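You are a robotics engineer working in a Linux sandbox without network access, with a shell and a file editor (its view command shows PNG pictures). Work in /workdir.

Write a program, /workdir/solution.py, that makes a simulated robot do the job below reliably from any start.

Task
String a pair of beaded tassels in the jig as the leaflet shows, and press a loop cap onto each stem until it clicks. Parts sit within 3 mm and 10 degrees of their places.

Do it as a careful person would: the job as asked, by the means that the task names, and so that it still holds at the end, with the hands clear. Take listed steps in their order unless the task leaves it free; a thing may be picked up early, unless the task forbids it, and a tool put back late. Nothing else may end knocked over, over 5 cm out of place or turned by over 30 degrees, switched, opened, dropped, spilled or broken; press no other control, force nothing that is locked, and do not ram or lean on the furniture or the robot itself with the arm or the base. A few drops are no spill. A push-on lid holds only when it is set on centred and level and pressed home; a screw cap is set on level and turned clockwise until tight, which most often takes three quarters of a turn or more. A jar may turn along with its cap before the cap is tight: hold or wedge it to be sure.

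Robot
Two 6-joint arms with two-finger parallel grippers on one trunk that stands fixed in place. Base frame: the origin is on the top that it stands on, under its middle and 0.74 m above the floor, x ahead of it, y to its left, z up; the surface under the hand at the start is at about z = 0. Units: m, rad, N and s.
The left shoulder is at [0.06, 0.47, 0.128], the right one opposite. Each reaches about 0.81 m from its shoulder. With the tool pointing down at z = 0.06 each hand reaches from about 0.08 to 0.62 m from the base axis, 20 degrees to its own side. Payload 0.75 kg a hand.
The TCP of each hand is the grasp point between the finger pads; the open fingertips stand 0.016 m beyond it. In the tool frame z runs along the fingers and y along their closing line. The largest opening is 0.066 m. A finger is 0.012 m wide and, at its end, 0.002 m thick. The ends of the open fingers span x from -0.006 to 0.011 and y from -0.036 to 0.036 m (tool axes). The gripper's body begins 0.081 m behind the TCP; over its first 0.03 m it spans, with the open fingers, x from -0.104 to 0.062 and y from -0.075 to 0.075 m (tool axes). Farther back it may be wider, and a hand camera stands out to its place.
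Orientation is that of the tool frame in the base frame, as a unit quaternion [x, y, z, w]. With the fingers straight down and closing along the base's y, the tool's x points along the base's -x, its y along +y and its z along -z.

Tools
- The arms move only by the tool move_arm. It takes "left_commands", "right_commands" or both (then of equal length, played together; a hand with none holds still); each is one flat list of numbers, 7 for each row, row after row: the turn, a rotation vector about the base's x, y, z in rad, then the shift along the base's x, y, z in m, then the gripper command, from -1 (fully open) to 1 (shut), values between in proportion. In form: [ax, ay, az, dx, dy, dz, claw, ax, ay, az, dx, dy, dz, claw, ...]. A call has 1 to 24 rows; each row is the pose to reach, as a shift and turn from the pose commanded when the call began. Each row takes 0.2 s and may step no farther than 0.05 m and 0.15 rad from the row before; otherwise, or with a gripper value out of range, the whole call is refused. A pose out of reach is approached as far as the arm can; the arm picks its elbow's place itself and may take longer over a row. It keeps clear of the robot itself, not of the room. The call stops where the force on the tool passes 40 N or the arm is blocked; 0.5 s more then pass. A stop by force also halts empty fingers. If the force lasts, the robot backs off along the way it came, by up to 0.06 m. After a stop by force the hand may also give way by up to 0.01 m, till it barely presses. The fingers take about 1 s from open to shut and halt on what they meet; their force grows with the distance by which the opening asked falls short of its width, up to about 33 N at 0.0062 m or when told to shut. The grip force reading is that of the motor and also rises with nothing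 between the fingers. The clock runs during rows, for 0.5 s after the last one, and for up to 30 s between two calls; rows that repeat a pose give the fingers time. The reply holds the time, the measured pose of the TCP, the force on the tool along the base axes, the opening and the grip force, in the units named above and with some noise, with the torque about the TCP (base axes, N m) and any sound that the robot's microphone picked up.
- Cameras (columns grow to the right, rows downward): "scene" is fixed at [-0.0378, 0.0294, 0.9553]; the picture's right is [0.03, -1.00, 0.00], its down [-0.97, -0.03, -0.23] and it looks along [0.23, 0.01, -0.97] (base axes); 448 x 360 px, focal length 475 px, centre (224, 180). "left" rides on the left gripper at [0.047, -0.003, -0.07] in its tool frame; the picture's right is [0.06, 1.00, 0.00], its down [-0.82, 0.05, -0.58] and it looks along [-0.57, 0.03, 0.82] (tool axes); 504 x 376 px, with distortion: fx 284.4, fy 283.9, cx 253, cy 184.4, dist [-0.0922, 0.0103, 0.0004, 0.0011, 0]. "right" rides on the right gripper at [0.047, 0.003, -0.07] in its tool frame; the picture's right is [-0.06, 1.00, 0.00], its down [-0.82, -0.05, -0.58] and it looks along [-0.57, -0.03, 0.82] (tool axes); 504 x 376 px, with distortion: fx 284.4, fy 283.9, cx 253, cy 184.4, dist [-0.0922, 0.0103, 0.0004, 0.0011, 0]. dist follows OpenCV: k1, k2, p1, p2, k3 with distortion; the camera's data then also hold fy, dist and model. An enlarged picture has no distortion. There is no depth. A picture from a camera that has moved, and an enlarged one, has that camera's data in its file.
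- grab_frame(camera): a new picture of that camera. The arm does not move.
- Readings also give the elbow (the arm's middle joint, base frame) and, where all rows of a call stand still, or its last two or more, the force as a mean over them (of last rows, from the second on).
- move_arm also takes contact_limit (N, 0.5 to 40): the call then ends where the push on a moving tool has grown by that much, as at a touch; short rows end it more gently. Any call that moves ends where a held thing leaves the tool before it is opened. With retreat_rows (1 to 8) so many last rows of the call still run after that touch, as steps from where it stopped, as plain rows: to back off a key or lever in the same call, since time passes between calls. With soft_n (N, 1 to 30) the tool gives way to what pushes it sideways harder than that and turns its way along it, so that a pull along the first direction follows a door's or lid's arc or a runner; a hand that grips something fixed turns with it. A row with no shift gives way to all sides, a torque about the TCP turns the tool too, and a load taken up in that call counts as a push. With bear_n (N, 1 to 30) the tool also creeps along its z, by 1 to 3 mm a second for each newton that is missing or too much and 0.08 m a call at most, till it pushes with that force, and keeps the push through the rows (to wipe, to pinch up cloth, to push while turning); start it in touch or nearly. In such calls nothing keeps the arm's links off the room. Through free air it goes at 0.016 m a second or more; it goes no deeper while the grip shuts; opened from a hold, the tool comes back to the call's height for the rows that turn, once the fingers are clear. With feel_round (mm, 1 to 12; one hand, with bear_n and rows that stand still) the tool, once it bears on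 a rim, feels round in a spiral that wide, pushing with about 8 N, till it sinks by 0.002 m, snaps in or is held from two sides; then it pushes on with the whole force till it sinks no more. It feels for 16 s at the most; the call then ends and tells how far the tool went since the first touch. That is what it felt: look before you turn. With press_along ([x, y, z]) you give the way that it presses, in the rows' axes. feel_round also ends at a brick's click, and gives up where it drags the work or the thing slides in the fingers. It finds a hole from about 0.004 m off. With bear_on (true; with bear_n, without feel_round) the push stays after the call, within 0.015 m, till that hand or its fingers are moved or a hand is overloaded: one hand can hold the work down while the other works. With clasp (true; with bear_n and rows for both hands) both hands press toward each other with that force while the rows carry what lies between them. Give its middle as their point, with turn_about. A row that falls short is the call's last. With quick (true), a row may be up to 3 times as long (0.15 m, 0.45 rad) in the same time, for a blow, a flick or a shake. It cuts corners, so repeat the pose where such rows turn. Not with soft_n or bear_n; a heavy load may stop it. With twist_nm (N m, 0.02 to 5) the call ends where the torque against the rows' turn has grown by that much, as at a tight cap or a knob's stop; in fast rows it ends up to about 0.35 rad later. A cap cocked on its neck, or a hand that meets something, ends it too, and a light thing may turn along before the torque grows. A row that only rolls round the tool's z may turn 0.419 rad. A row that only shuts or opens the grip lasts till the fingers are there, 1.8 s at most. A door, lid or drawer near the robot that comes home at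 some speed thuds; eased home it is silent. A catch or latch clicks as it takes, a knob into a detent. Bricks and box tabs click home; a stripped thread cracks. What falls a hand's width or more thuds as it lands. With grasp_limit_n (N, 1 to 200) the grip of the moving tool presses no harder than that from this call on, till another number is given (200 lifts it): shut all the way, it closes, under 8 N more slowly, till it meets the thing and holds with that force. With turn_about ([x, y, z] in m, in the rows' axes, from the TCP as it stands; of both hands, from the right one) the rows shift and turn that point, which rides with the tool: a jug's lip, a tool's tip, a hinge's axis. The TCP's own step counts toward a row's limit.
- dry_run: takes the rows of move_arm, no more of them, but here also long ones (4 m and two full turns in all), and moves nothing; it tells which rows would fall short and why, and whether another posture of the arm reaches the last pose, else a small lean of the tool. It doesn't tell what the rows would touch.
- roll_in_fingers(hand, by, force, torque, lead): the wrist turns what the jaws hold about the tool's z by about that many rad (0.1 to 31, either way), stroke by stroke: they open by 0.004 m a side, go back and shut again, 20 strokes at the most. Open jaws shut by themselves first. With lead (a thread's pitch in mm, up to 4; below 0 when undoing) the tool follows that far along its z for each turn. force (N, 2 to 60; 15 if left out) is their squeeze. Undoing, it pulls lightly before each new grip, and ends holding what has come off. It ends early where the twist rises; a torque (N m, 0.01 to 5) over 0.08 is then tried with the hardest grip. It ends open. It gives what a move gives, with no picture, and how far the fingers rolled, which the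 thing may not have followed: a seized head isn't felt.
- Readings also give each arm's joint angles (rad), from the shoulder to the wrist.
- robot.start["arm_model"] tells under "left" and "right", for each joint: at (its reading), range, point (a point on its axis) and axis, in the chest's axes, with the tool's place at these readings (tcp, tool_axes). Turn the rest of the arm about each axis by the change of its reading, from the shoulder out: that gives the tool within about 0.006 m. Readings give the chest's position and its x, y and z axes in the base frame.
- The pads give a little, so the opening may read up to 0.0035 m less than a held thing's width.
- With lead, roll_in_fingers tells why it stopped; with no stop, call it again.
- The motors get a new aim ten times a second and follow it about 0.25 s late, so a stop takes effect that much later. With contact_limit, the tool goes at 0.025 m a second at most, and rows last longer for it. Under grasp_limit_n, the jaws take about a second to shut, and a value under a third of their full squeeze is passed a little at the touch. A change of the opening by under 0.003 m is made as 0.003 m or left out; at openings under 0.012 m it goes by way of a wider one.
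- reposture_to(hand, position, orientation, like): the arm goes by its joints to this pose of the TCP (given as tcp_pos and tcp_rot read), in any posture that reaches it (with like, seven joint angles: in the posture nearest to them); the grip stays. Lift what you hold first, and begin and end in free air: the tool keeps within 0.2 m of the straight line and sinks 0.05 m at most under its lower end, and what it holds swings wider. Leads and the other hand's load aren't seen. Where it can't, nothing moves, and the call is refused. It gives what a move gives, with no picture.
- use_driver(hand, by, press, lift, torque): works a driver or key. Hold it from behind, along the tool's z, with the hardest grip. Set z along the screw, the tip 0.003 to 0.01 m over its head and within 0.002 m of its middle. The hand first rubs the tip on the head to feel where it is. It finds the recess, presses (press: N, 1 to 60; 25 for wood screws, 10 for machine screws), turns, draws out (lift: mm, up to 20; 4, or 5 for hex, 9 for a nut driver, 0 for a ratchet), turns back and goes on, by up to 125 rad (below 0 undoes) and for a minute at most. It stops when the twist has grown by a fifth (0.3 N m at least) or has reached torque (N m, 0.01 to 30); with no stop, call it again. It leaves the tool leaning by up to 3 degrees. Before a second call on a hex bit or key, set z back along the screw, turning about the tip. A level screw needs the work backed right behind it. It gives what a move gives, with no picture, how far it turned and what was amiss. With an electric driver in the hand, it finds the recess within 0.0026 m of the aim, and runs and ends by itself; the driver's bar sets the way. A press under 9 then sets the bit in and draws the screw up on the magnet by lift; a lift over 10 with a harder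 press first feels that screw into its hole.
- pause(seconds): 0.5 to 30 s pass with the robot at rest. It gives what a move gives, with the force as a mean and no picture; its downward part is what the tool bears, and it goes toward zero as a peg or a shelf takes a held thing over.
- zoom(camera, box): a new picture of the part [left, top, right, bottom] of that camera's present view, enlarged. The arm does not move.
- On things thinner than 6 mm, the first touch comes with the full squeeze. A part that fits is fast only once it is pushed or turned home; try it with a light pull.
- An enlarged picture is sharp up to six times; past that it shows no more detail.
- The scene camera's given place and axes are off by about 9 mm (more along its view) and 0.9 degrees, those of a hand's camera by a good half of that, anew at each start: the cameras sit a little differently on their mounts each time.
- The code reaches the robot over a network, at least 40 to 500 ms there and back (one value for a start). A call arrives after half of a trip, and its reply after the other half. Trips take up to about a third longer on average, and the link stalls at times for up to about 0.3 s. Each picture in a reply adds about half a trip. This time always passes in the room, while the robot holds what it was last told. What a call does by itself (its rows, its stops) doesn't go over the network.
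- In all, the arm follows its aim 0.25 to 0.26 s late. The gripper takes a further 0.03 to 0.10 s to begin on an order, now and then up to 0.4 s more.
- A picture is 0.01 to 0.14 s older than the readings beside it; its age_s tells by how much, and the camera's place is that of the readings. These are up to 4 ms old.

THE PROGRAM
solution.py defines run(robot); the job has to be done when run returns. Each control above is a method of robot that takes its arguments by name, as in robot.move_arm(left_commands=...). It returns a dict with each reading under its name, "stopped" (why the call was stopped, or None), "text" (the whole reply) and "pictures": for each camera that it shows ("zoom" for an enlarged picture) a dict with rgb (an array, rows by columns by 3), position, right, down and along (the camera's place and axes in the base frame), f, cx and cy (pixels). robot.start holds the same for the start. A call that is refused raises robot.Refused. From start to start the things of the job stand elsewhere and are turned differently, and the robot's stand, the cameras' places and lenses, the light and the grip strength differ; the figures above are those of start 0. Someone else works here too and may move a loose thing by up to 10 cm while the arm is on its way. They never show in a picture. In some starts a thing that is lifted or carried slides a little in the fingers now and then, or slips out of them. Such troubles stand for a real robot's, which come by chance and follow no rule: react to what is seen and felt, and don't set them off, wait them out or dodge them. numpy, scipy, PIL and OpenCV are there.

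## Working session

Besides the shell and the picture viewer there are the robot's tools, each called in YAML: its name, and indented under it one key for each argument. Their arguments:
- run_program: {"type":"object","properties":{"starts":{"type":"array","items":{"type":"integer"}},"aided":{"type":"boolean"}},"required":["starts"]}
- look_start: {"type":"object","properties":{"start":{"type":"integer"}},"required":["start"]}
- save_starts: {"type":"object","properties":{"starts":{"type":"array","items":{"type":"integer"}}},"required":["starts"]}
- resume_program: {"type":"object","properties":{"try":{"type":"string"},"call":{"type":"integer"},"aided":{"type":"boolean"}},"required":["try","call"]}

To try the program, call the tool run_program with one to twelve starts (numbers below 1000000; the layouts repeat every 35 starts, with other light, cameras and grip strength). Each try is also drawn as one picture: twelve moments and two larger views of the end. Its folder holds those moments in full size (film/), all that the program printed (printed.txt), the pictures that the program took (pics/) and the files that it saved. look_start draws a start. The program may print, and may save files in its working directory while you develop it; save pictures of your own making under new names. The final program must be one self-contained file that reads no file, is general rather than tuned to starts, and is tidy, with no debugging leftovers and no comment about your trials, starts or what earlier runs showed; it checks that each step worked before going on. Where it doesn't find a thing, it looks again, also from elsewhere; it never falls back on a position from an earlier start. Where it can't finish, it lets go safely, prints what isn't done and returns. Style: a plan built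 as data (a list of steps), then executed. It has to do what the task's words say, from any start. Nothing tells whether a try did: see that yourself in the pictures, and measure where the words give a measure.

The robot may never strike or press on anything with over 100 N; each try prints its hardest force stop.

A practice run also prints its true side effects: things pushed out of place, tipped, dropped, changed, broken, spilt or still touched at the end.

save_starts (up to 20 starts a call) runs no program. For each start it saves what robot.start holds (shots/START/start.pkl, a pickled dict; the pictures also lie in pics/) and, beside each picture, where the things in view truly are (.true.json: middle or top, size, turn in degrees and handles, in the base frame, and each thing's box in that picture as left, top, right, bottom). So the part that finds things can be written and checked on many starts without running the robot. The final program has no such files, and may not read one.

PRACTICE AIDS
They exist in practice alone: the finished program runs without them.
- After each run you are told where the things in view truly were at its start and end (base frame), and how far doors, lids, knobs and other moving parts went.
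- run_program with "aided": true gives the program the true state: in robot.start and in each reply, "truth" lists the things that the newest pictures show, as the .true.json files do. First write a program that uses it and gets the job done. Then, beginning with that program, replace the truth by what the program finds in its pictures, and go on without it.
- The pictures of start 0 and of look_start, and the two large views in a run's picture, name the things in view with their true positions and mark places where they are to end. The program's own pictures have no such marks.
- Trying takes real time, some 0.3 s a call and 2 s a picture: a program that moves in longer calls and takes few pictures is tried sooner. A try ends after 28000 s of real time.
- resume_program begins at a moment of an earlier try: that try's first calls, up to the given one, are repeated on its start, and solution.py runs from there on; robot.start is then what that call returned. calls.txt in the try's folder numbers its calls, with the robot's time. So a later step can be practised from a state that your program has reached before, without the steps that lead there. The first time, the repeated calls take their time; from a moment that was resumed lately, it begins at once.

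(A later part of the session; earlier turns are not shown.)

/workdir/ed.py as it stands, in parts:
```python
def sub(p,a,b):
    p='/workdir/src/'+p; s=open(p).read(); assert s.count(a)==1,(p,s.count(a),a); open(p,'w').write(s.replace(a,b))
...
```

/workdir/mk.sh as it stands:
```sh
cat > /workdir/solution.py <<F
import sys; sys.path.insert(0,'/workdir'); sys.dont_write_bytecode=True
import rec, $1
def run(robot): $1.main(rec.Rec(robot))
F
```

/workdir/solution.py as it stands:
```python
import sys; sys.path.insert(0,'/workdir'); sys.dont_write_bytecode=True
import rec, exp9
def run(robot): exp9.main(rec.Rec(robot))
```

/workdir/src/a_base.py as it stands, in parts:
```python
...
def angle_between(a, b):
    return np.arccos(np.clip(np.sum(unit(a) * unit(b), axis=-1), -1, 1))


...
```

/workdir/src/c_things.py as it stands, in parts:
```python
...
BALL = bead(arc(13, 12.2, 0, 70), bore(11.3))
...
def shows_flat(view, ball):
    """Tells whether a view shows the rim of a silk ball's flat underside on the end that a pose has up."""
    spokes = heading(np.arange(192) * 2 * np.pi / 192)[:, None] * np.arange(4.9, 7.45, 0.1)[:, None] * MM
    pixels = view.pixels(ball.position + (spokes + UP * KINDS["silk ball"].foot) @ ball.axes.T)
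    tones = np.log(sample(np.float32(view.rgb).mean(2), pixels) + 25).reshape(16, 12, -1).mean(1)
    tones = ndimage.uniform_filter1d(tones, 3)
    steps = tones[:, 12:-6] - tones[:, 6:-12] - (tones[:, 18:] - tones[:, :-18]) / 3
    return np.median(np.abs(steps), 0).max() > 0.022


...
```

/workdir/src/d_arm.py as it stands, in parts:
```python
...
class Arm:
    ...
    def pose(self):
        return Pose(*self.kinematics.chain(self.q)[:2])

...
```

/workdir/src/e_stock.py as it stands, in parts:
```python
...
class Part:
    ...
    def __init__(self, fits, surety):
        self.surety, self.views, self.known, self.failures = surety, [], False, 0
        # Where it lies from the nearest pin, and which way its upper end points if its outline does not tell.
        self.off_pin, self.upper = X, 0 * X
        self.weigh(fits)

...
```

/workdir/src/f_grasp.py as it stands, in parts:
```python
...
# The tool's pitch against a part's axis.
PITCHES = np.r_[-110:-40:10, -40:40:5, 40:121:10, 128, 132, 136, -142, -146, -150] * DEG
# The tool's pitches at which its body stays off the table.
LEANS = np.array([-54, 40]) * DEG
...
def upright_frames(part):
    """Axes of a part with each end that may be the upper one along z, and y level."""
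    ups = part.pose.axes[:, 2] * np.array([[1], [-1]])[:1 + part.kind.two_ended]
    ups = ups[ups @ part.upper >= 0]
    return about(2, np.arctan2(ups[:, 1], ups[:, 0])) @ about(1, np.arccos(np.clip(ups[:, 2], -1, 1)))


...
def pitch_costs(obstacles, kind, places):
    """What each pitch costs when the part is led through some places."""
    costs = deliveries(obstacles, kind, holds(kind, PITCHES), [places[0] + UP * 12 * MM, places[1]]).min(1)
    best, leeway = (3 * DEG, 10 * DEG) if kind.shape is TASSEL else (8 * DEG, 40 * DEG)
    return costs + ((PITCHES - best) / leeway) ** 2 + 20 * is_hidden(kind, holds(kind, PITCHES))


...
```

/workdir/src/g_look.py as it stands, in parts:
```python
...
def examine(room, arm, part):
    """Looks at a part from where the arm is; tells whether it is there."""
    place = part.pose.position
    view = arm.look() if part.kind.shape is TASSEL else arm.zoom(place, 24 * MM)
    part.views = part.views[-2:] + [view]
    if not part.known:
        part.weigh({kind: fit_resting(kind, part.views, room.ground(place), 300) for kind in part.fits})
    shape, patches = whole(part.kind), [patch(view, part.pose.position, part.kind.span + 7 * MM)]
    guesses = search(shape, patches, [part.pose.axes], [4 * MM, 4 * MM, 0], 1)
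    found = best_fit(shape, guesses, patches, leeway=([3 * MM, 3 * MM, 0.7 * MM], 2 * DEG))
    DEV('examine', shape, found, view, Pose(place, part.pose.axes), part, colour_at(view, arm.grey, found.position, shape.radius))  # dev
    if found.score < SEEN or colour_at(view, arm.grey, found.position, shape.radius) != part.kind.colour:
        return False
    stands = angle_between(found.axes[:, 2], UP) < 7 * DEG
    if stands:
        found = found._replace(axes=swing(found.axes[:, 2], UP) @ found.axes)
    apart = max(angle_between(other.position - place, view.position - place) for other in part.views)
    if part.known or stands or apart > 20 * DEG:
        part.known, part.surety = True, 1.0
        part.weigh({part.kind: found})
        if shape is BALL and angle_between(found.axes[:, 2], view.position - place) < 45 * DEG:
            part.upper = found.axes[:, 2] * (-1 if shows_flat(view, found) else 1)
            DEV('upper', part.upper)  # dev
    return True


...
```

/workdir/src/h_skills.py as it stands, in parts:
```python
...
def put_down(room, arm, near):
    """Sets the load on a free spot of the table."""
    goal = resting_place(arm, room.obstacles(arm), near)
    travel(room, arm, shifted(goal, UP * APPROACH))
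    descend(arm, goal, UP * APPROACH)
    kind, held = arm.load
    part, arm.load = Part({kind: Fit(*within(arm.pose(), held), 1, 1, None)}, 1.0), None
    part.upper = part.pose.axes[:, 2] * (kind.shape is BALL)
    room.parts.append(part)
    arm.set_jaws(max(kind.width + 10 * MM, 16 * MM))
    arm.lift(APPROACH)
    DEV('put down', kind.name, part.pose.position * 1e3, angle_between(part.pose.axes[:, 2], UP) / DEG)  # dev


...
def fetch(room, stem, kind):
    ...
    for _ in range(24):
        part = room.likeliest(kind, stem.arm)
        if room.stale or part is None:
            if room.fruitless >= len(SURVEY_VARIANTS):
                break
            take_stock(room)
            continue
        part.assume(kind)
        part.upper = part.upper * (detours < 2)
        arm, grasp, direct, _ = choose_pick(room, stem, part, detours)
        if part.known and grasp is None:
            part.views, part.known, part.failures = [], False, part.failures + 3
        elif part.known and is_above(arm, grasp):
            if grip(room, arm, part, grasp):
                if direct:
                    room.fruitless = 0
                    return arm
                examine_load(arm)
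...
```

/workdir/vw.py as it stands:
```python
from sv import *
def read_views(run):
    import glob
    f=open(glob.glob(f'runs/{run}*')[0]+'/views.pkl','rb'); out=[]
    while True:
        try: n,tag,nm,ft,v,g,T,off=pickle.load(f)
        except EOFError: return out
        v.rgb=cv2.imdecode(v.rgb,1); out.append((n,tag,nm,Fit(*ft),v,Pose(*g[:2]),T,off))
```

```bash
cd /workdir && cat > tmp/e.py <<'E'
import ed
ed.sub('e_stock.py',"""        # Where it lies from the nearest pin, and which way its upper end points if its outline does not tell.
        self.off_pin, self.upper = X, 0 * X
""","""        # Where it lies from the nearest pin, and which way a silk ball's flat underside is known to face.
        self.off_pin, self.underside = X, 0 * X
""")
ed.sub('f_grasp.py',"""    ups = ups[ups @ part.upper >= 0]
""","""    ups = ups[ups @ part.underside < 0.5]
""")
ed.sub('f_grasp.py',"""PITCHES = np.r_[-110:-40:10, -40:40:5, 40:121:10, 128, 132, 136, -142, -146, -150] * DEG
""","""PITCHES = np.arange(-180, 180, 5) * DEG
""")
ed.sub('f_grasp.py',"""    return costs + ((PITCHES - best) / leeway) ** 2""","""    costs[np.abs(PITCHES) > 112 * DEG] = np.inf
    return costs + ((PITCHES - best) / leeway) ** 2""")
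ed.sub('g_look.py',"""        if shape is BALL and angle_between(found.axes[:, 2], view.position - place) < 45 * DEG:
            part.upper = found.axes[:, 2] * (-1 if shows_flat(view, found) else 1)
            DEV('upper', part.upper)  # dev
""","""        if shape is BALL and shows_flat(view, found):
            part.underside = found.axes[:, 2]
            DEV('flat', part.underside)  # dev
""")
ed.sub('c_things.py',"""    return np.median(np.abs(steps), 0).max() > 0.022
""","""    facing = angle_between(ball.axes[:, 2], view.position - ball.position) < 35 * DEG
    return facing and np.median(np.abs(steps), 0).max() > 0.022
""")
ed.sub('h_skills.py',"""    part.upper = part.pose.axes[:, 2] * (kind.shape is BALL)
""","""    part.underside = -part.pose.axes[:, 2] * (kind.shape is BALL)
""")
ed.sub('h_skills.py',"""        part.upper = part.upper * (detours < 2)
""","""        part.underside = part.underside * (detours < 2 and part.failures < 3)
""")
E
PYTHONPATH=. python3 tmp/e.py && cat > tmp/t.py <<'E'
from vw import *
import glob
for d in sorted(glob.glob('runs/034_*')):
    for n,tag,nm,f,v,g,T,off in read_views(d[5:]):
        if nm=='silk ball' and tag=='examine': print(d,n,shows_flat(v,f),round(angle_between(f.axes[:,2],v.position-f.position)/DEG))
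E
PYTHONPATH=.:$PYTHONPATH python3 tmp/t.py
```

```text
runs/034_start0 1 True 21
runs/034_start0 2 True 7
runs/034_start0 4 False 38
runs/034_start0 5 False 64
runs/034_start14 1 True 18
runs/034_start14 2 True 6
runs/034_start14 4 False 49
runs/034_start14 5 False 85
runs/034_start14 6 False 62
runs/034_start16 1 True 9
runs/034_start16 2 True 9
runs/034_start16 4 False 47
runs/034_start16 5 False 70
runs/034_start16 6 False 53
runs/034_start26 1 True 11
runs/034_start26 2 True 18
runs/034_start26 3 False 58
runs/034_start26 5 False 121
runs/034_start26 6 False 86
runs/034_start26 7 False 54
runs/034_start9 1 True 24
runs/034_start9 2 True 7
runs/034_start9 4 False 43
runs/034_start9 5 False 70
runs/034_start9 6 False 50
```

```bash
cd /workdir && rm -rf runs/01* runs/02[4-9]* runs/03[0-3]* && sh mk.sh full
```

```text
(no output)
```

run_program:
  starts: [104,114,100,102,105,119,121,131,109,116,103,106]
  aided: true

```text
start 104: the program ran to its end; ended at 1533 s after 813 calls; force stops 1, the hardest at 51 N; side effects: none; picture: runs/035_start104/film.png
truly, at the start (base frame, m): tassel jig middle [0.241, 0.145, 0.021], turned -158.0 degrees; pink tassel middle [0.309, 0.361, 0.09], turned 90.0 degrees; brass bell cap middle [0.253, 0.361, 0.016], turned 90.0 degrees; pink silk ball middle [0.318, 0.245, 0.02], turned -95.0 degrees; stone spacer middle [0.109, 0.338, 0.005], turned -154.0 degrees; green drum bead middle [0.197, 0.361, 0.019], turned 90.0 degrees; stone spacer middle [0.161, 0.359, 0.005], turned -80.0 degrees; pearl bead middle [0.253, 0.305, 0.015], turned 90.0 degrees; pink tassel middle [0.309, -0.181, 0.09], turned 90.0 degrees; brass bell cap middle [0.253, -0.181, 0.016], turned 90.0 degrees; pink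 silk ball middle [0.212, -0.137, 0.02], turned -45.0 degrees; stone spacer middle [0.177, -0.036, 0.009], turned -57.0 degrees; green drum bead middle [0.35, -0.096, 0.01], turned 92.0 degrees; stone spacer middle [0.334, -0.033, 0.005], turned 23.0 degrees; brass loop cap middle [0.182, 0.274, 0.014], turned -69.0 degrees; brass loop cap middle [0.263, -0.113, 0.015], turned 42.0 degrees
truly, at the end (base frame, m): tassel jig middle [0.22, 0.123, 0.021], turned -158.0 degrees; pink tassel middle [0.266, 0.142, 0.096], turned 60.0 degrees; brass bell cap middle [0.266, 0.143, 0.084], turned 60.0 degrees; pink silk ball middle [0.266, 0.142, 0.103], turned -75.0 degrees; stone spacer middle [0.266, 0.142, 0.15], turned -102.0 degrees; green drum bead middle [0.266, 0.142, 0.135], turned 101.0 degrees; stone spacer middle [0.266, 0.142, 0.119], turned -43.0 degrees; pearl bead middle [0.266, 0.142, 0.162], turned 115.0 degrees; pink tassel middle [0.174, 0.105, 0.096], turned 137.0 degrees; brass bell cap middle [0.173, 0.105, 0.084], turned -3.0 degrees; pink silk ball middle [0.173, 0.105, 0.103], turned 15.0 degrees; stone spacer middle [0.173, 0.105, 0.15], turned -12.0 degrees; green drum bead middle [0.173, 0.105, 0.135], turned 128.0 degrees; stone spacer middle [0.173, 0.105, 0.119], turned 4.0 degrees; pearl bead middle [0.173, 0.105, 0.162], turned 45.0 degrees; brass loop cap middle [0.129, 0.036, 0.006], turned -112.0 degrees
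Trouble on the left stem: a move was halted (left hand out of reach, approached as far as the arm can: row 6 (row 6: the arm would meet the robot's body; short by 0.003 m and 0.052 rad)).
Trouble on the right stem: the loop cap does not show on its stem.
Trouble on the right stem: the stem or its socket is not to be seen.
Trouble on the right stem: the stem or its socket is not to be seen.
Trouble on the right stem: no loop cap could be found and taken.
Trouble on the right stem: no loop cap could be found and taken.
Trouble on the right stem: no loop cap could be found and taken.
GUARD

start 114: the program ran to its end; ended at 1093 s after 527 calls; force stops 0; side effects: none; picture: runs/035_start114/film.png
truly, at the start (base frame, m): tassel jig middle [0.326, 0.074, 0.021], turned -23.0 degrees; pink tassel middle [0.359, 0.361, 0.09], turned 90.0 degrees; brass bell cap middle [0.303, 0.361, 0.016], turned 90.0 degrees; pink silk ball middle [0.424, 0.306, 0.012], turned 118.0 degrees; green drum bead middle [0.249, 0.374, 0.019], turned 162.0 degrees; stone spacer middle [0.359, 0.249, 0.013], turned 90.0 degrees; pearl bead middle [0.185, 0.322, 0.007], turned 61.0 degrees; pink tassel middle [0.359, -0.168, 0.09], turned 95.0 degrees; brass bell cap middle [0.289, -0.19, 0.016], turned 171.0 degrees; pink silk ball middle [0.283, -0.115, 0.02], turned 156.0 degrees; stone spacer middle [0.238, -0.065, 0.013], turned 95.0 degrees; green drum bead middle [0.354, -0.112, 0.019], turned 95.0 degrees; stone spacer middle [0.35, -0.056, 0.013], turned 95.0 degrees; pearl bead middle [0.248, -0.177, 0.015], turned 95.0 degrees; brass loop cap middle [0.354, 0.194, 0.007], turned -44.0 degrees; brass loop cap middle [0.325, -0.132, 0.015], turned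 -163.0 degrees
truly, at the end (base frame, m): tassel jig middle [0.326, 0.074, 0.021], turned -23.0 degrees; pink tassel middle [0.279, 0.094, 0.096], turned -4.0 degrees; brass bell cap middle [0.28, 0.095, 0.084], turned 15.0 degrees; pink silk ball middle [0.279, 0.094, 0.103], turned 91.0 degrees; stone spacer middle [0.28, 0.094, 0.15], turned 22.0 degrees; green drum bead middle [0.28, 0.094, 0.135], turned 70.0 degrees; stone spacer middle [0.28, 0.094, 0.119], turned 21.0 degrees; pearl bead middle [0.28, 0.094, 0.162], turned -1.0 degrees; pink tassel middle [0.372, 0.054, 0.096], turned 142.0 degrees; brass bell cap middle [0.372, 0.055, 0.084], turned 125.0 degrees; pink silk ball middle [0.372, 0.055, 0.103], turned 110.0 degrees; stone spacer middle [0.373, 0.054, 0.119], turned 109.0 degrees; green drum bead middle [0.372, 0.054, 0.135], turned 44.0 degrees; stone spacer middle [0.373, 0.054, 0.15], turned 113.0 degrees; pearl bead middle [0.372, 0.053, 0.162], turned 145.0 degrees; brass loop cap middle [0.28, 0.094, 0.183], turned -23.0 degrees
Trouble on the left stem: a move was halted (left hand out of reach, approached as far as the arm can: row 1 (row 1: the arm would meet the robot's body; short by 0.005 m and 0.052 rad)).
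Both tassels are strung and both caps have clicked.

start 100: the program ran to its end; ended at 776 s after 497 calls; force stops 0; side effects: none; picture: runs/035_start100/film.png
truly, at the start (base frame, m): tassel jig middle [0.233, 0.04, 0.021], turned -90.0 degrees; pink tassel middle [0.309, 0.311, 0.09], turned 90.0 degrees; brass bell cap middle [0.189, 0.237, 0.016], turned 162.0 degrees; pink silk ball middle [0.309, 0.255, 0.02], turned 90.0 degrees; stone spacer middle [0.242, 0.258, 0.013], turned 138.0 degrees; green drum bead middle [0.197, 0.311, 0.019], turned 90.0 degrees; stone spacer middle [0.342, 0.175, 0.009], turned -140.0 degrees; pearl bead middle [0.093, 0.28, 0.007], turned -166.0 degrees; pink tassel middle [0.307, -0.247, 0.09], turned 88.0 degrees; brass bell cap middle [0.251, -0.245, 0.016], turned 88.0 degrees; pink silk ball middle [0.207, -0.155, 0.02], turned -128.0 degrees; stone spacer middle [0.267, -0.075, 0.005], turned 36.0 degrees; green drum bead middle [0.319, -0.198, 0.019], turned 119.0 degrees; stone spacer middle [0.311, -0.135, 0.013], turned 88.0 degrees; pearl bead middle [0.195, -0.243, 0.015], turned 88.0 degrees; brass loop cap middle [0.214, 0.356, 0.006], turned 61.0 degrees
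truly, at the end (base frame, m): tassel jig middle [0.233, 0.04, 0.021], turned -90.0 degrees; pink tassel middle [0.234, 0.089, 0.096], turned 125.0 degrees; brass bell cap middle [0.234, 0.089, 0.084], turned -144.0 degrees; pink silk ball middle [0.234, 0.09, 0.103], turned 124.0 degrees; stone spacer middle [0.234, 0.089, 0.119], turned -178.0 degrees; green drum bead middle [0.234, 0.089, 0.135], turned 125.0 degrees; stone spacer middle [0.234, 0.09, 0.15], turned -127.0 degrees; pearl bead middle [0.234, 0.089, 0.162], turned -89.0 degrees; pink tassel middle [0.233, -0.01, 0.096], turned 148.0 degrees; brass bell cap middle [0.233, -0.01, 0.084], turned 113.0 degrees; pink silk ball middle [0.233, -0.01, 0.103], turned -93.0 degrees; stone spacer middle [0.233, -0.009, 0.15], turned 35.0 degrees; green drum bead middle [0.233, -0.01, 0.135], turned 179.0 degrees; stone spacer middle [0.233, -0.009, 0.119], turned 109.0 degrees; pearl bead middle [0.233, -0.01, 0.162], turned 110.0 degrees; brass loop cap middle [0.234, 0.09, 0.183], turned -90.0 degrees
Both tassels are strung and both caps have clicked.

start 102: the program ran to its end; ended at 1075 s after 581 calls; force stops 0; side effects: none; picture: runs/035_start102/film.png
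truly, at the start (base frame, m): tassel jig middle [0.265, 0.114, 0.021], turned 19.0 degrees; pink tassel middle [0.359, 0.361, 0.09], turned 90.0 degrees; brass bell cap middle [0.295, 0.387, 0.016], turned -165.0 degrees; pink silk ball middle [0.359, 0.305, 0.02], turned 90.0 degrees; stone spacer middle [0.213, 0.354, 0.008], turned 21.0 degrees; green drum bead middle [0.246, 0.268, 0.019], turned -83.0 degrees; stone spacer middle [0.359, 0.249, 0.013], turned 90.0 degrees; pearl bead middle [0.106, 0.305, 0.007], turned -96.0 degrees; pink tassel middle [0.359, -0.181, 0.09], turned 90.0 degrees; brass bell cap middle [0.379, -0.116, 0.016], turned 174.0 degrees; pink silk ball middle [0.26, -0.139, 0.02], turned -21.0 degrees; stone spacer middle [0.261, -0.051, 0.013], turned 63.0 degrees; green drum bead middle [0.249, -0.218, 0.011], turned 171.0 degrees; stone spacer middle [0.354, -0.05, 0.013], turned 39.0 degrees; pearl bead middle [0.247, -0.181, 0.015], turned 90.0 degrees; brass loop cap middle [0.262, 0.227, 0.015], turned -38.0 degrees
truly, at the end (base frame, m): tassel jig middle [0.265, 0.114, 0.021], turned 19.0 degrees; pink tassel middle [0.312, 0.131, 0.096], turned 60.0 degrees; brass bell cap middle [0.312, 0.131, 0.084], turned 161.0 degrees; pink silk ball middle [0.313, 0.131, 0.103], turned 62.0 degrees; stone spacer middle [0.313, 0.131, 0.15], turned 93.0 degrees; green drum bead middle [0.313, 0.131, 0.135], turned -98.0 degrees; stone spacer middle [0.313, 0.131, 0.119], turned 82.0 degrees; pearl bead middle [0.312, 0.131, 0.162], turned -82.0 degrees; pink tassel middle [0.218, 0.098, 0.096], turned 53.0 degrees; brass bell cap middle [0.218, 0.099, 0.084], turned 17.0 degrees; pink silk ball middle [0.218, 0.099, 0.103],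 turned -91.0 degrees; stone spacer middle [0.218, 0.099, 0.119], turned -139.0 degrees; green drum bead middle [0.218, 0.099, 0.135], turned 102.0 degrees; stone spacer middle [0.218, 0.098, 0.15], turned 134.0 degrees; pearl bead middle [0.218, 0.098, 0.162], turned 24.0 degrees; brass loop cap middle [0.263, 0.23, 0.015], turned 48.0 degrees
Trouble on the right stem: the loop cap does not show on its stem.
Trouble on the right stem: the loop cap does not show on its stem.
Trouble on the right stem: the loop cap does not show on its stem.
Trouble on the right stem: the loop cap does not show on its stem.
Trouble on the right stem: the loop cap does not show on its stem.
Trouble on the right stem: the loop cap does not show on its stem.
Trouble on the right stem: the loop cap does not show on its stem.
GUARD

start 105: the program ran to its end; ended at 1033 s after 595 calls; force stops 0; side effects: none; picture: runs/035_start105/film.png
truly, at the start (base frame, m): tassel jig middle [0.235, -0.016, 0.021], turned -4.0 degrees; pink tassel middle [0.309, 0.311, 0.09], turned 90.0 degrees; brass bell cap middle [0.163, 0.329, 0.013], turned 24.0 degrees; pink silk ball middle [0.125, 0.253, 0.012], turned -116.0 degrees; stone spacer middle [0.209, 0.268, 0.013], turned -146.0 degrees; stone spacer middle [0.343, 0.215, 0.008], turned -29.0 degrees; pink tassel middle [0.309, -0.231, 0.09], turned 90.0 degrees; brass bell cap middle [0.253, -0.231, 0.016], turned 90.0 degrees; pink silk ball middle [0.231, -0.189, 0.02], turned 3.0 degrees; stone spacer middle [0.175, -0.163, 0.013], turned -82.0 degrees; green drum bead middle [0.313, -0.151, 0.019], turned 27.0 degrees; stone spacer middle [0.161, -0.247, 0.005], turned 127.0 degrees; pearl bead middle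 [0.197, -0.231, 0.015], turned 90.0 degrees; brass loop cap middle [0.131, 0.203, 0.007], turned 16.0 degrees; brass loop cap middle [0.238, -0.077, 0.006], turned 44.0 degrees; red drum bead middle [0.253, -0.119, 0.019], turned 90.0 degrees
truly, at the end (base frame, m): tassel jig middle [0.235, -0.016, 0.021], turned -4.0 degrees; pink tassel middle [0.186, -0.013, 0.096], turned 33.0 degrees; brass bell cap middle [0.186, -0.012, 0.084], turned 54.0 degrees; pink silk ball middle [0.186, -0.012, 0.103], turned 33.0 degrees; stone spacer middle [0.185, -0.013, 0.119], turned 166.0 degrees; green drum bead middle [0.185, -0.013, 0.135], turned 130.0 degrees; stone spacer middle [0.185, -0.012, 0.15], turned -107.0 degrees; pearl bead middle [0.185, -0.013, 0.162], turned 57.0 degrees; pink tassel middle [0.285, -0.02, 0.096], turned 90.0 degrees; brass bell cap middle [0.285, -0.019, 0.084], turned 74.0 degrees; pink silk ball middle [0.285, -0.019, 0.103], turned 63.0 degrees; stone spacer middle [0.285, -0.02, 0.15], turned -112.0 degrees; green drum bead middle [0.285, -0.02, 0.135], turned 119.0 degrees; stone spacer middle [0.285, -0.02, 0.119], turned 119.0 degrees; pearl bead middle [0.285, -0.02, 0.162], turned 116.0 degrees; brass loop cap middle [0.185, -0.013, 0.183], turned -4.0 degrees
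Trouble on the left stem: the silk ball does not go on.
Both tassels are strung and both caps have clicked.

start 119: the program ran to its end; ended at 1106 s after 631 calls; force stops 0; side effects: none; picture: runs/035_start119/film.png
truly, at the start (base frame, m): tassel jig middle [0.253, -0.076, 0.021], turned -86.0 degrees; pink tassel middle [0.359, 0.211, 0.09], turned 90.0 degrees; brass bell cap middle [0.273, 0.231, 0.016], turned 179.0 degrees; pink silk ball middle [0.372, 0.032, 0.012], turned -25.0 degrees; stone spacer middle [0.385, 0.117, 0.013], turned -64.0 degrees; pearl bead middle [0.303, 0.155, 0.015], turned 90.0 degrees; pink tassel middle [0.359, -0.331, 0.09], turned 90.0 degrees; brass bell cap middle [0.303, -0.331, 0.016], turned 90.0 degrees; pink silk ball middle [0.247, -0.275, 0.02], turned 90.0 degrees; stone spacer middle [0.285, -0.273, 0.013], turned 92.0 degrees; green drum bead middle [0.381, -0.283, 0.019], turned -42.0 degrees; stone spacer middle [0.395, -0.187, 0.005], turned -9.0 degrees; pearl bead middle [0.195, -0.353, 0.007], turned 170.0 degrees; brass loop cap middle [0.286, 0.056, 0.007], turned -146.0 degrees; brass loop cap middle [0.237, -0.309, 0.015], turned 57.0 degrees; blue silk ball middle [0.303, 0.099, 0.02], turned 90.0 degrees
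truly, at the end (base frame, m): tassel jig middle [0.253, -0.076, 0.021], turned -86.0 degrees; pink tassel middle [0.25, -0.026, 0.096], turned 46.0 degrees; brass bell cap middle [0.25, -0.025, 0.084], turned -180.0 degrees; pink silk ball middle [0.256, -0.126, 0.103], turned -74.0 degrees; stone spacer middle [0.251, -0.025, 0.119], turned 60.0 degrees; green drum bead middle [0.25, -0.025, 0.135], turned -135.0 degrees; stone spacer middle [0.25, -0.025, 0.15], turned 11.0 degrees; pearl bead middle [0.251, -0.026, 0.162], turned 46.0 degrees; pink tassel middle [0.256, -0.126, 0.096], turned 115.0 degrees; brass bell cap middle [0.256, -0.126, 0.084], turned 130.0 degrees; pink silk ball middle [0.251, -0.025, 0.103], turned 130.0 degrees; stone spacer middle [0.256, -0.126, 0.119], turned 114.0 degrees; green drum bead middle [0.256, -0.126, 0.135], turned -11.0 degrees; stone spacer middle [0.257, -0.126, 0.15], turned 5.0 degrees; pearl bead middle [0.256, -0.126, 0.162], turned -176.0 degrees; brass loop cap middle [0.25, -0.026, 0.182], turned 94.0 degrees
Trouble on the left stem: the silk ball does not go on.
Both tassels are strung and both caps have clicked.

start 121: the program ran to its end; ended at 954 s after 557 calls; force stops 0; side effects: none; picture: runs/035_start121/film.png
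truly, at the start (base frame, m): tassel jig middle [0.321, -0.06, 0.021], turned 179.0 degrees; pink tassel middle [0.359, 0.261, 0.09], turned 90.0 degrees; brass bell cap middle [0.303, 0.261, 0.016], turned 90.0 degrees; stone spacer middle [0.247, 0.205, 0.013], turned 90.0 degrees; green drum bead middle [0.266, 0.278, 0.019], turned 81.0 degrees; stone spacer middle [0.359, 0.149, 0.013], turned 90.0 degrees; pink tassel middle [0.359, -0.281, 0.09], turned 90.0 degrees; brass bell cap middle [0.303, -0.281, 0.016], turned 90.0 degrees; pink silk ball middle [0.233, -0.223, 0.02], turned 87.0 degrees; stone spacer middle [0.309, -0.21, 0.013], turned -175.0 degrees; green drum bead middle [0.375, -0.188, 0.019], turned 8.0 degrees; stone spacer middle [0.388, -0.133, 0.005], turned 125.0 degrees; pearl bead middle [0.247, -0.281, 0.015], turned 90.0 degrees; brass loop cap middle [0.233, 0.115, 0.01], turned -108.0 degrees; brass loop cap middle [0.229, -0.111, 0.007], turned -79.0 degrees; blue silk ball middle [0.303, 0.149, 0.02], turned 90.0 degrees
truly, at the end (base frame, m): tassel jig middle [0.321, -0.06, 0.021], turned 179.0 degrees; pink tassel middle [0.272, -0.059, 0.096], turned 131.0 degrees; brass bell cap middle [0.271, -0.06, 0.084], turned 23.0 degrees; pink silk ball middle [0.272, -0.059, 0.103], turned -56.0 degrees; stone spacer middle [0.271, -0.06, 0.119], turned 66.0 degrees; green drum bead middle [0.272, -0.059, 0.135], turned 171.0 degrees; stone spacer middle [0.272, -0.059, 0.15], turned 102.0 degrees; pearl bead middle [0.271, -0.06, 0.162], turned 16.0 degrees; pink tassel middle [0.371, -0.061, 0.096], turned -38.0 degrees; brass bell cap middle [0.371, -0.061, 0.084], turned -112.0 degrees; pink silk ball middle [0.371,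 -0.061, 0.103], turned -17.0 degrees; green drum bead middle [0.371, -0.061, 0.135], turned -45.0 degrees; stone spacer middle [0.371, -0.061, 0.15], turned 55.0 degrees; pearl bead middle [0.371, -0.061, 0.162], turned -24.0 degrees; brass loop cap middle [0.271, -0.059, 0.183], turned 178.0 degrees; brass loop cap middle [0.37, -0.061, 0.183], turned 1.0 degrees
Trouble on the left stem: there is no way to string the silk ball as it is held.
Both tassels are strung and both caps have clicked.

start 131: the program ran to its end; ended at 1217 s after 786 calls; force stops 0; side effects: none; picture: runs/035_start131/film.png
truly, at the start (base frame, m): tassel jig middle [0.25, 0.014, 0.021], turned -36.0 degrees; pink tassel middle [0.309, 0.261, 0.09], turned 90.0 degrees; brass bell cap middle [0.281, 0.203, 0.016], turned 150.0 degrees; pink silk ball middle [0.378, 0.211, 0.012], turned 65.0 degrees; stone spacer middle [0.199, 0.218, 0.013], turned 14.0 degrees; green drum bead middle [0.211, 0.274, 0.019], turned 108.0 degrees; stone spacer middle [0.262, 0.297, 0.005], turned 180.0 degrees; pearl bead middle [0.162, 0.241, 0.007], turned -171.0 degrees; pink tassel middle [0.309, -0.281, 0.09], turned 90.0 degrees; brass bell cap middle [0.265, -0.316, 0.013], turned 23.0 degrees; pink silk ball middle [0.22, -0.229, 0.02], turned -1.0 degrees; stone spacer middle [0.197, -0.169, 0.013], turned 90.0 degrees; green drum bead middle [0.309, -0.225, 0.019], turned 90.0 degrees; stone spacer middle [0.309, -0.169, 0.013], turned 90.0 degrees; brass loop cap middle [0.212, 0.119, 0.011], turned -100.0 degrees; brass loop cap middle [0.236, -0.266, 0.015], turned 48.0 degrees
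truly, at the end (base frame, m): tassel jig middle [0.25, 0.014, 0.021], turned -36.0 degrees; pink tassel middle [0.209, 0.044, 0.096], turned 81.0 degrees; brass bell cap middle [0.21, 0.043, 0.084], turned 143.0 degrees; pink silk ball middle [0.29, -0.016, 0.103], turned 54.0 degrees; stone spacer middle [0.21, 0.043, 0.15], turned 7.0 degrees; green drum bead middle [0.209, 0.043, 0.135], turned 88.0 degrees; stone spacer middle [0.209, 0.044, 0.119], turned 160.0 degrees; pearl bead middle [0.209, 0.043, 0.162], turned 180.0 degrees; pink tassel middle [0.291, -0.015, 0.096], turned 149.0 degrees; pink silk ball middle [0.21, 0.043, 0.103], turned -63.0 degrees; brass loop cap middle [0.209, 0.044, 0.183], turned 144.0 degrees; brass loop cap middle [0.291, -0.015, 0.182], turned -36.0 degrees; pink scarf middle [0.345, 0.458, 0.018], its own corners [[0.384, 0.433, 0.001], [0.445, 0.54, 0.001], [0.25, 0.551, 0.001], [0.216, 0.391, 0.001]], 37% lying open; yellow t-shirt middle [0.322, -0.494, 0.009], its own corners (two of the hem, then the upper outer ends) [[0.388, -0.373, 0.002], [0.381, -0.375, 0.016], [0.459, -0.475, 0.009], [0.468, -0.485, 0.01]], the middle of its top edge [0.226, -0.397, 0.023], 32% lying open; bead board middle [0.253, -0.225, 0.008], turned -90.0 degrees; bead board middle [0.252, 0.207, 0.008], turned -91.0 degrees
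Trouble on the left stem: the silk ball does not go on.
Trouble on the left stem: the silk ball does not go on.
Both tassels are strung and both caps have clicked.

start 109: the program ran to its end; ended at 1326 s after 798 calls; force stops 0; side effects: none; picture: runs/035_start109/film.png
truly, at the start (base frame, m): tassel jig middle [0.248, 0.149, 0.021], turned 166.0 degrees; pink tassel middle [0.309, 0.361, 0.09], turned 90.0 degrees; brass bell cap middle [0.253, 0.361, 0.016], turned 90.0 degrees; pink silk ball middle [0.312, 0.293, 0.02], turned 76.0 degrees; stone spacer middle [0.197, 0.305, 0.013], turned 90.0 degrees; green drum bead middle [0.271, 0.323, 0.019], turned -74.0 degrees; stone spacer middle [0.332, 0.232, 0.013], turned -22.0 degrees; pearl bead middle [0.041, 0.308, 0.007], turned -52.0 degrees; pink tassel middle [0.309, -0.181, 0.09], turned 90.0 degrees; brass bell cap middle [0.253, -0.181, 0.016], turned 90.0 degrees; pink silk ball middle [0.197, -0.125, 0.02], turned 90.0 degrees; stone spacer middle [0.197, -0.069, 0.013], turned 90.0 degrees; green drum bead middle [0.38, -0.044, 0.011], turned -154.0 degrees; stone spacer middle [0.333, -0.138, 0.013], turned -162.0 degrees; pearl bead middle [0.335, -0.102, 0.015], turned 100.0 degrees; brass loop cap middle [0.178, 0.235, 0.015], turned -61.0 degrees
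truly, at the end (base frame, m): tassel jig middle [0.248, 0.149, 0.021], turned 166.0 degrees; pink tassel middle [0.199, 0.161, 0.096], turned 42.0 degrees; brass bell cap middle [0.199, 0.161, 0.084], turned 63.0 degrees; pink silk ball middle [0.2, 0.161, 0.103], turned 42.0 degrees; stone spacer middle [0.2, 0.16, 0.119], turned 75.0 degrees; green drum bead middle [0.2, 0.16, 0.135], turned -100.0 degrees; stone spacer middle [0.2, 0.16, 0.15], turned -38.0 degrees; pearl bead middle [0.199, 0.16, 0.162], turned -24.0 degrees; pink tassel middle [0.297, 0.137, 0.096], turned 128.0 degrees; brass bell cap middle [0.296, 0.137, 0.084], turned 11.0 degrees; pink silk ball middle [0.296, 0.137, 0.103], turned 5.0 degrees; stone spacer middle [0.297, 0.138, 0.15], turned 115.0 degrees; green drum bead middle [0.297, 0.138, 0.135], turned -159.0 degrees; stone spacer middle [0.297, 0.138, 0.119], turned 113.0 degrees; pearl bead middle [0.297, 0.138, 0.162], turned 17.0 degrees; brass loop cap middle [0.297, 0.137, 0.182], turned 166.0 degrees
Trouble on the right stem: the loop cap does not show on its stem.
Trouble on the right stem: the stem or its socket is not to be seen.
Trouble on the right stem: the stem or its socket is not to be seen.
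Trouble on the right stem: the stem or its socket is not to be seen.
Both tassels are strung and both caps have clicked.

start 116: the program ran to its end; ended at 871 s after 545 calls; force stops 0; side effects: none; picture: runs/035_start116/film.png
truly, at the start (base frame, m): tassel jig middle [0.188, -0.025, 0.021], turned 131.0 degrees; pink tassel middle [0.309, 0.261, 0.09], turned 90.0 degrees; brass bell cap middle [0.253, 0.261, 0.016], turned 90.0 degrees; pink silk ball middle [0.309, 0.205, 0.02], turned 90.0 degrees; stone spacer middle [0.165, 0.21, 0.009], turned -166.0 degrees; green drum bead middle [0.214, 0.202, 0.019], turned -131.0 degrees; stone spacer middle [0.309, 0.149, 0.013], turned 90.0 degrees; pearl bead middle [0.253, 0.205, 0.015], turned 90.0 degrees; pink tassel middle [0.309, -0.281, 0.09], turned 90.0 degrees; brass bell cap middle [0.253, -0.281, 0.016], turned 90.0 degrees; pink silk ball middle [0.197, -0.225, 0.02], turned 90.0 degrees; stone spacer middle [0.181, -0.135, 0.008], turned 161.0 degrees; green drum bead middle [0.314, -0.233, 0.02], turned -131.0 degrees; stone spacer middle [0.309, -0.169, 0.013], turned 90.0 degrees; pearl bead middle [0.197, -0.281, 0.015], turned 90.0 degrees; brass loop cap middle [0.194, 0.123, 0.015], turned -3.0 degrees
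truly, at the end (base frame, m): tassel jig middle [0.188, -0.025, 0.021], turned 131.0 degrees; pink tassel middle [0.156, 0.013, 0.096], turned -66.0 degrees; brass bell cap middle [0.155, 0.014, 0.084], turned -38.0 degrees; pink silk ball middle [0.156, 0.014, 0.103], turned 10.0 degrees; stone spacer middle [0.155, 0.014, 0.15], turned 166.0 degrees; green drum bead middle [0.155, 0.014, 0.135], turned 130.0 degrees; stone spacer middle [0.155, 0.013, 0.119], turned -62.0 degrees; pearl bead middle [0.156, 0.014, 0.162], turned -9.0 degrees; pink tassel middle [0.22, -0.063, 0.096], turned 114.0 degrees; brass bell cap middle [0.22, -0.063, 0.084], turned 116.0 degrees; pink silk ball middle [0.221, -0.062, 0.103], turned 89.0 degrees; stone spacer middle [0.221, -0.062, 0.15], turned 157.0 degrees; green drum bead middle [0.221, -0.062, 0.135], turned -110.0 degrees; stone spacer middle [0.22, -0.062, 0.119], turned 106.0 degrees; pearl bead middle [0.22, -0.063, 0.162], turned 118.0 degrees; brass loop cap middle [0.155, 0.013, 0.183], turned -48.0 degrees
Both tassels are strung and both caps have clicked.

start 103: the program ran to its end; ended at 828 s after 516 calls; force stops 0; side effects: none; picture: runs/035_start103/film.png
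truly, at the start (base frame, m): tassel jig middle [0.238, -0.029, 0.021], turned -171.0 degrees; pink tassel middle [0.359, 0.261, 0.09], turned 90.0 degrees; brass bell cap middle [0.303, 0.261, 0.016], turned 90.0 degrees; pink silk ball middle [0.359, 0.205, 0.02], turned 90.0 degrees; stone spacer middle [0.154, 0.235, 0.005], turned 47.0 degrees; green drum bead middle [0.247, 0.261, 0.019], turned 90.0 degrees; stone spacer middle [0.359, 0.149, 0.013], turned 90.0 degrees; pearl bead middle [0.229, 0.218, 0.015], turned -131.0 degrees; pink tassel middle [0.359, -0.281, 0.09], turned 90.0 degrees; brass bell cap middle [0.303, -0.281, 0.016], turned 90.0 degrees; pink silk ball middle [0.251, -0.126, 0.012], turned 137.0 degrees; stone spacer middle [0.246, -0.192, 0.013], turned -60.0 degrees; green drum bead middle [0.253, -0.29, 0.019], turned 104.0 degrees; stone spacer middle [0.365, -0.133, 0.005], turned -27.0 degrees; pearl bead middle [0.204, -0.23, 0.008], turned 51.0 degrees; brass loop cap middle [0.234, 0.107, 0.007], turned -57.0 degrees
truly, at the end (base frame, m): tassel jig middle [0.238, -0.029, 0.021], turned -171.0 degrees; pink tassel middle [0.288, -0.021, 0.096], turned 91.0 degrees; brass bell cap middle [0.288, -0.022, 0.084], turned 152.0 degrees; pink silk ball middle [0.287, -0.022, 0.103], turned 44.0 degrees; stone spacer middle [0.287, -0.021, 0.15], turned 53.0 degrees; green drum bead middle [0.287, -0.021, 0.135], turned 89.0 degrees; stone spacer middle [0.288, -0.021, 0.119], turned 41.0 degrees; pearl bead middle [0.288, -0.021, 0.162], turned -133.0 degrees; pink tassel middle [0.189, -0.037, 0.096], turned 155.0 degrees; brass bell cap middle [0.189, -0.036, 0.084], turned 118.0 degrees; pink silk ball middle [0.189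, -0.036, 0.103], turned 156.0 degrees; stone spacer middle [0.189, -0.036, 0.119], turned -72.0 degrees; green drum bead middle [0.189, -0.036, 0.135], turned 148.0 degrees; stone spacer middle [0.189, -0.036, 0.15], turned 4.0 degrees; pearl bead middle [0.189, -0.036, 0.162], turned -59.0 degrees; brass loop cap middle [0.288, -0.021, 0.182], turned 9.0 degrees
Both tassels are strung and both caps have clicked.

start 106: the program ran to its end; ended at 1128 s after 693 calls; force stops 0; side effects: none; picture: runs/035_start106/film.png
truly, at the start (base frame, m): tassel jig middle [0.235, 0.021, 0.021], turned 56.0 degrees; pink tassel middle [0.309, 0.311, 0.09], turned 90.0 degrees; brass bell cap middle [0.253, 0.311, 0.016], turned 90.0 degrees; pink silk ball middle [0.325, 0.267, 0.02], turned 60.0 degrees; green drum bead middle [0.272, 0.148, 0.011], turned 76.0 degrees; stone spacer middle [0.343, 0.173, 0.008], turned -79.0 degrees; pink tassel middle [0.309, -0.231, 0.09], turned 90.0 degrees; brass bell cap middle [0.229, -0.266, 0.013], turned -156.0 degrees; pink silk ball middle [0.197, -0.175, 0.02], turned 90.0 degrees; stone spacer middle [0.197, -0.119, 0.013], turned 90.0 degrees; green drum bead middle [0.353, -0.102, 0.01], turned 89.0 degrees; stone spacer middle [0.179, -0.245, 0.013], turned 117.0 degrees; pearl bead middle [0.146, -0.129, 0.008], turned 13.0 degrees; brass loop cap middle [0.214, 0.178, 0.015], turned 69.0 degrees; brass loop cap middle [0.253, -0.175, 0.02], turned 90.0 degrees; red drum bead middle [0.253, -0.119, 0.019], turned 90.0 degrees
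truly, at the end (base frame, m): tassel jig middle [0.219, 0.029, 0.021], turned 43.0 degrees; pink tassel middle [0.256, 0.063, 0.096], turned 100.0 degrees; brass bell cap middle [0.255, 0.063, 0.084], turned 96.0 degrees; pink silk ball middle [0.255, 0.063, 0.103], turned 61.0 degrees; stone spacer middle [0.256, 0.063, 0.15], turned 153.0 degrees; green drum bead middle [0.256, 0.063, 0.135], turned 102.0 degrees; stone spacer middle [0.256, 0.063, 0.119], turned -78.0 degrees; pearl bead middle [0.255, 0.063, 0.162], turned 51.0 degrees; pink tassel middle [0.182, -0.005, 0.096], turned 101.0 degrees; brass bell cap middle [0.182, -0.005, 0.084], turned -91.0 degrees; pink silk ball middle [0.182, -0.004, 0.103], turned 33.0 degrees; stone spacer middle [0.182, -0.005, 0.119], turned 58.0 degrees; green drum bead middle [0.183, -0.005, 0.135], turned 64.0 degrees; stone spacer middle [0.182, -0.005, 0.15], turned 131.0 degrees; pearl bead middle [0.182, -0.004, 0.162], turned 43.0 degrees; brass loop cap middle [0.256, 0.064, 0.183], turned 43.0 degrees
Trouble on the right stem: the stem or its socket is not to be seen.
Both tassels are strung and both caps have clicked.
```

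```bash
cd /workdir && cat seg.sh show.sh && grep -n 'TROUBLE' runs/035_start102/dev.txt | head -3 && sh seg.sh 035_start102 14 'stock' 190 | head -50
```

```text
# seg.sh RUN step [grep -v pattern]
sed -n "/\] STEP $2 /,/\] STEP $(($2+1)) /p" $(ls -d /workdir/runs/$1* | head -1)/dev.txt | grep -v "${3:-zzzz}" | sed 's/ [0-9]*s [0-9]*r\]/]/; s/  */ /g; s/\[ /[/g' | cut -c1-${4:-170}
# show.sh RUNPREFIX [first last] : montage of the dev pictures
cd /workdir; d=$(ls -d runs/$1* | tail -1); python3 - $d ${2:-0} ${3:-999} <<'P'
import sys,glob; from mont import mont
F=[f for f in sorted(glob.glob(sys.argv[1]+'/d[0-9]*.jpg')) if int(sys.argv[2])<=int(f.split('/')[-1][1:4])<=int(sys.argv[3])]
mont(F,'tmp/m.png',min(7,len(F)))
P
323:[533 1008s 2073r] TROUBLE the loop cap does not show on its stem
327:[541 1020s 2089r] TROUBLE the loop cap does not show on its stem
331:[549 1031s 2102r] TROUBLE the loop cap does not show on its stem
[490] STEP 14 set the loop cap on 1
[490] pick loop cap [345.1 -82.5 17.5] known False right direct True cost 1.8
[492] examine loop cap #125 0.66 at [345.7 -82.5 14.5] moved [0.6 0.1 -3. ] tilt 90 [] {'bell ': 0, 'loop ': 37} 1 brass
[492] pick loop cap [345.8 -82.4 14.5] known False right direct True cost 8.3
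[494] examine loop cap #126 0.74 at [346.3 -82.4 13.2] moved [0.5 0.1 -1.4] tilt 89 [] {'bell ': -7, 'loop ': 73} 2 brass
[494] pick loop cap [346.3 -82.4 13.2] known True right direct True cost 11.2
[496] examine loop cap #127 0.81 at [346.2 -82.2 13.3] moved [-0.1 0.2 0.2] tilt 89 [] {'loop ': 41} 3 brass
[496] pick loop cap [346.2 -82.2 13.3] known True right direct True cost 8.3
[499] grasp miss [-0.4 -0.6 -0.7] cost 8.3 jaws 24 tilt 29 pitch -60 spot [2. 0. 13.]
[500] shut opening 12.1 force 24.8 
[502] held loop cap #128 0.72 at [3.2 -0. 11.3] moved [0.7 -1.9 -0.9] turned 4 pitch -64 roll -0 
[505] target rod #129 0.65 at [223.1 91. 179. ] moved [0.9 -2. -0.4] tilt 0 plain
[507] target rod #130 0.68 at [222. 90.4 178.9] moved [-0.2 -2.6 -0.4] tilt 0 brass
[507] crossing [222.2 92.7 178.7] [0.2]
[509] held loop cap #131 0.68 at [3.5 -0.1 10.9] moved [0.3 -0.1 -0.4] turned 0 pitch -64 roll -0 
[513] hover miss [-0.3 0.6 0.1] F [-4.4, -8.7, -1.6] op 12.1 
[514] down miss [-0.7 -0.4 2.2] F [1.9, 1.9, 4.3] op 12.1 
[515] held loop cap #132 0.65 at [3.5 -0.1 11. ] moved [-0. -0. 0.1] turned 0 pitch -65 roll -0 
[518] target loop cap #133 0.59 at [221.7 91.8 178.8] moved [-0.5 -0.9 0.5] tilt 1 loop 120 brass
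[518] done [('drum', 0, 1, 135, 0), ('stone', 0, 0, 150, 0), ('pearl', 0, 0, 162, 0)]
[518] STEP 15 turn the loop and press the cap home 1
```

```bash
cd /workdir && sh seg.sh 035_start102 15 'stock' 190 | head -30; sh show.sh 035_start102 128 141
```

```text
[518] STEP 15 turn the loop and press the cap home 1
[519] target loop cap #134 0.65 at [221.8 91.9 178.9] moved [-0.4 -0.8 0.5] tilt 1 loop 92 brass
[522] target loop cap #135 0.16 at [222.9 96.5 178.9] moved [1.2 4.6 0. ] tilt 0 loop 108 brass
[525] shut opening 1.0 force 24.8 
[526] hover miss [-1.4 -0.4 2.7] F [2.7, -8.6, 2.8] op 1.0 
[529] target loop cap #136 0.19 at [222. 97.9 178.3] moved [-0.2 5.2 0. ] tilt 1 loop 9 brass
[531] target loop cap #137 0.20 at [222.6 98.2 178.3] moved [0.5 5.5 -0. ] tilt 1 loop 28 brass
[533] target loop cap #138 0.20 at [223.3 97.6 178.3] moved [1.1 4.9 -0. ] tilt 0 loop 155 brass
[533] TROUBLE the loop cap does not show on its stem
[537] target loop cap #139 0.22 at [223.6 98.3 178.3] moved [1.4 5.6 -0. ] tilt 1 loop 25 brass
[539] target loop cap #140 0.20 at [222.7 98.1 178.3] moved [0.5 5.4 0. ] tilt 0 loop 22 brass
[541] target loop cap #141 0.20 at [221.8 98. 178.3] moved [-0.4 5.3 0. ] tilt 0 loop 7 brass
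[541] TROUBLE the loop cap does not show on its stem
[545] target loop cap #142 0.22 at [222.5 98.1 178.3] moved [0.3 5.4 0. ] tilt 1 loop 10 brass
[547] target loop cap #143 0.19 at [222.7 98.2 178.3] moved [0.6 5.5 -0. ] tilt 1 loop 21 brass
[549] target loop cap #144 0.19 at [225. 96.9 178.3] moved [2.8 4.2 -0. ] tilt 2 loop 151 brass
[549] TROUBLE the loop cap does not show on its stem
[553] target loop cap #145 0.18 at [222.1 98. 178.3] moved [-0. 5.3 0. ] tilt 1 loop 9 brass
[555] target loop cap #146 0.18 at [222.6 98.2 178.3] moved [0.4 5.5 -0. ] tilt 1 loop 20 brass
[557] target loop cap #147 0.21 at [222.4 98.1 178.3] moved [0.2 5.4 0. ] tilt 1 loop 8 brass
[557] TROUBLE the loop cap does not show on its stem
[561] target loop cap #148 0.22 at [223.6 98.4 178.3] moved [1.4 5.8 0. ] tilt 1 loop 32 brass
[563] target loop cap #149 0.18 at [222.7 98. 178.3] moved [0.6 5.3 -0. ] tilt 1 loop 23 brass
[565] target loop cap #150 0.19 at [221.6 97.8 178.3] moved [-0.6 5.1 -0. ] tilt 1 loop 29 brass
[565] TROUBLE the loop cap does not show on its stem
[569] target loop cap #151 0.20 at [222.2 97.9 178.3] moved [0.1 5.2 -0. ] tilt 0 loop 30 brass
[571] target loop cap #152 0.19 at [222.4 98.2 178.3] moved [0.2 5.5 0. ] tilt 1 loop 20 brass
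[573] target loop cap #153 0.18 at [221.7 98.1 178.3] moved [-0.5 5.4 0. ] tilt 1 loop 29 brass
[573] TROUBLE the loop cap does not show on its stem
[577] target loop cap #154 0.22 at [223.7 98.4 178.3] moved [1.5 5.8 0. ] tilt 1 loop 27 brass
```

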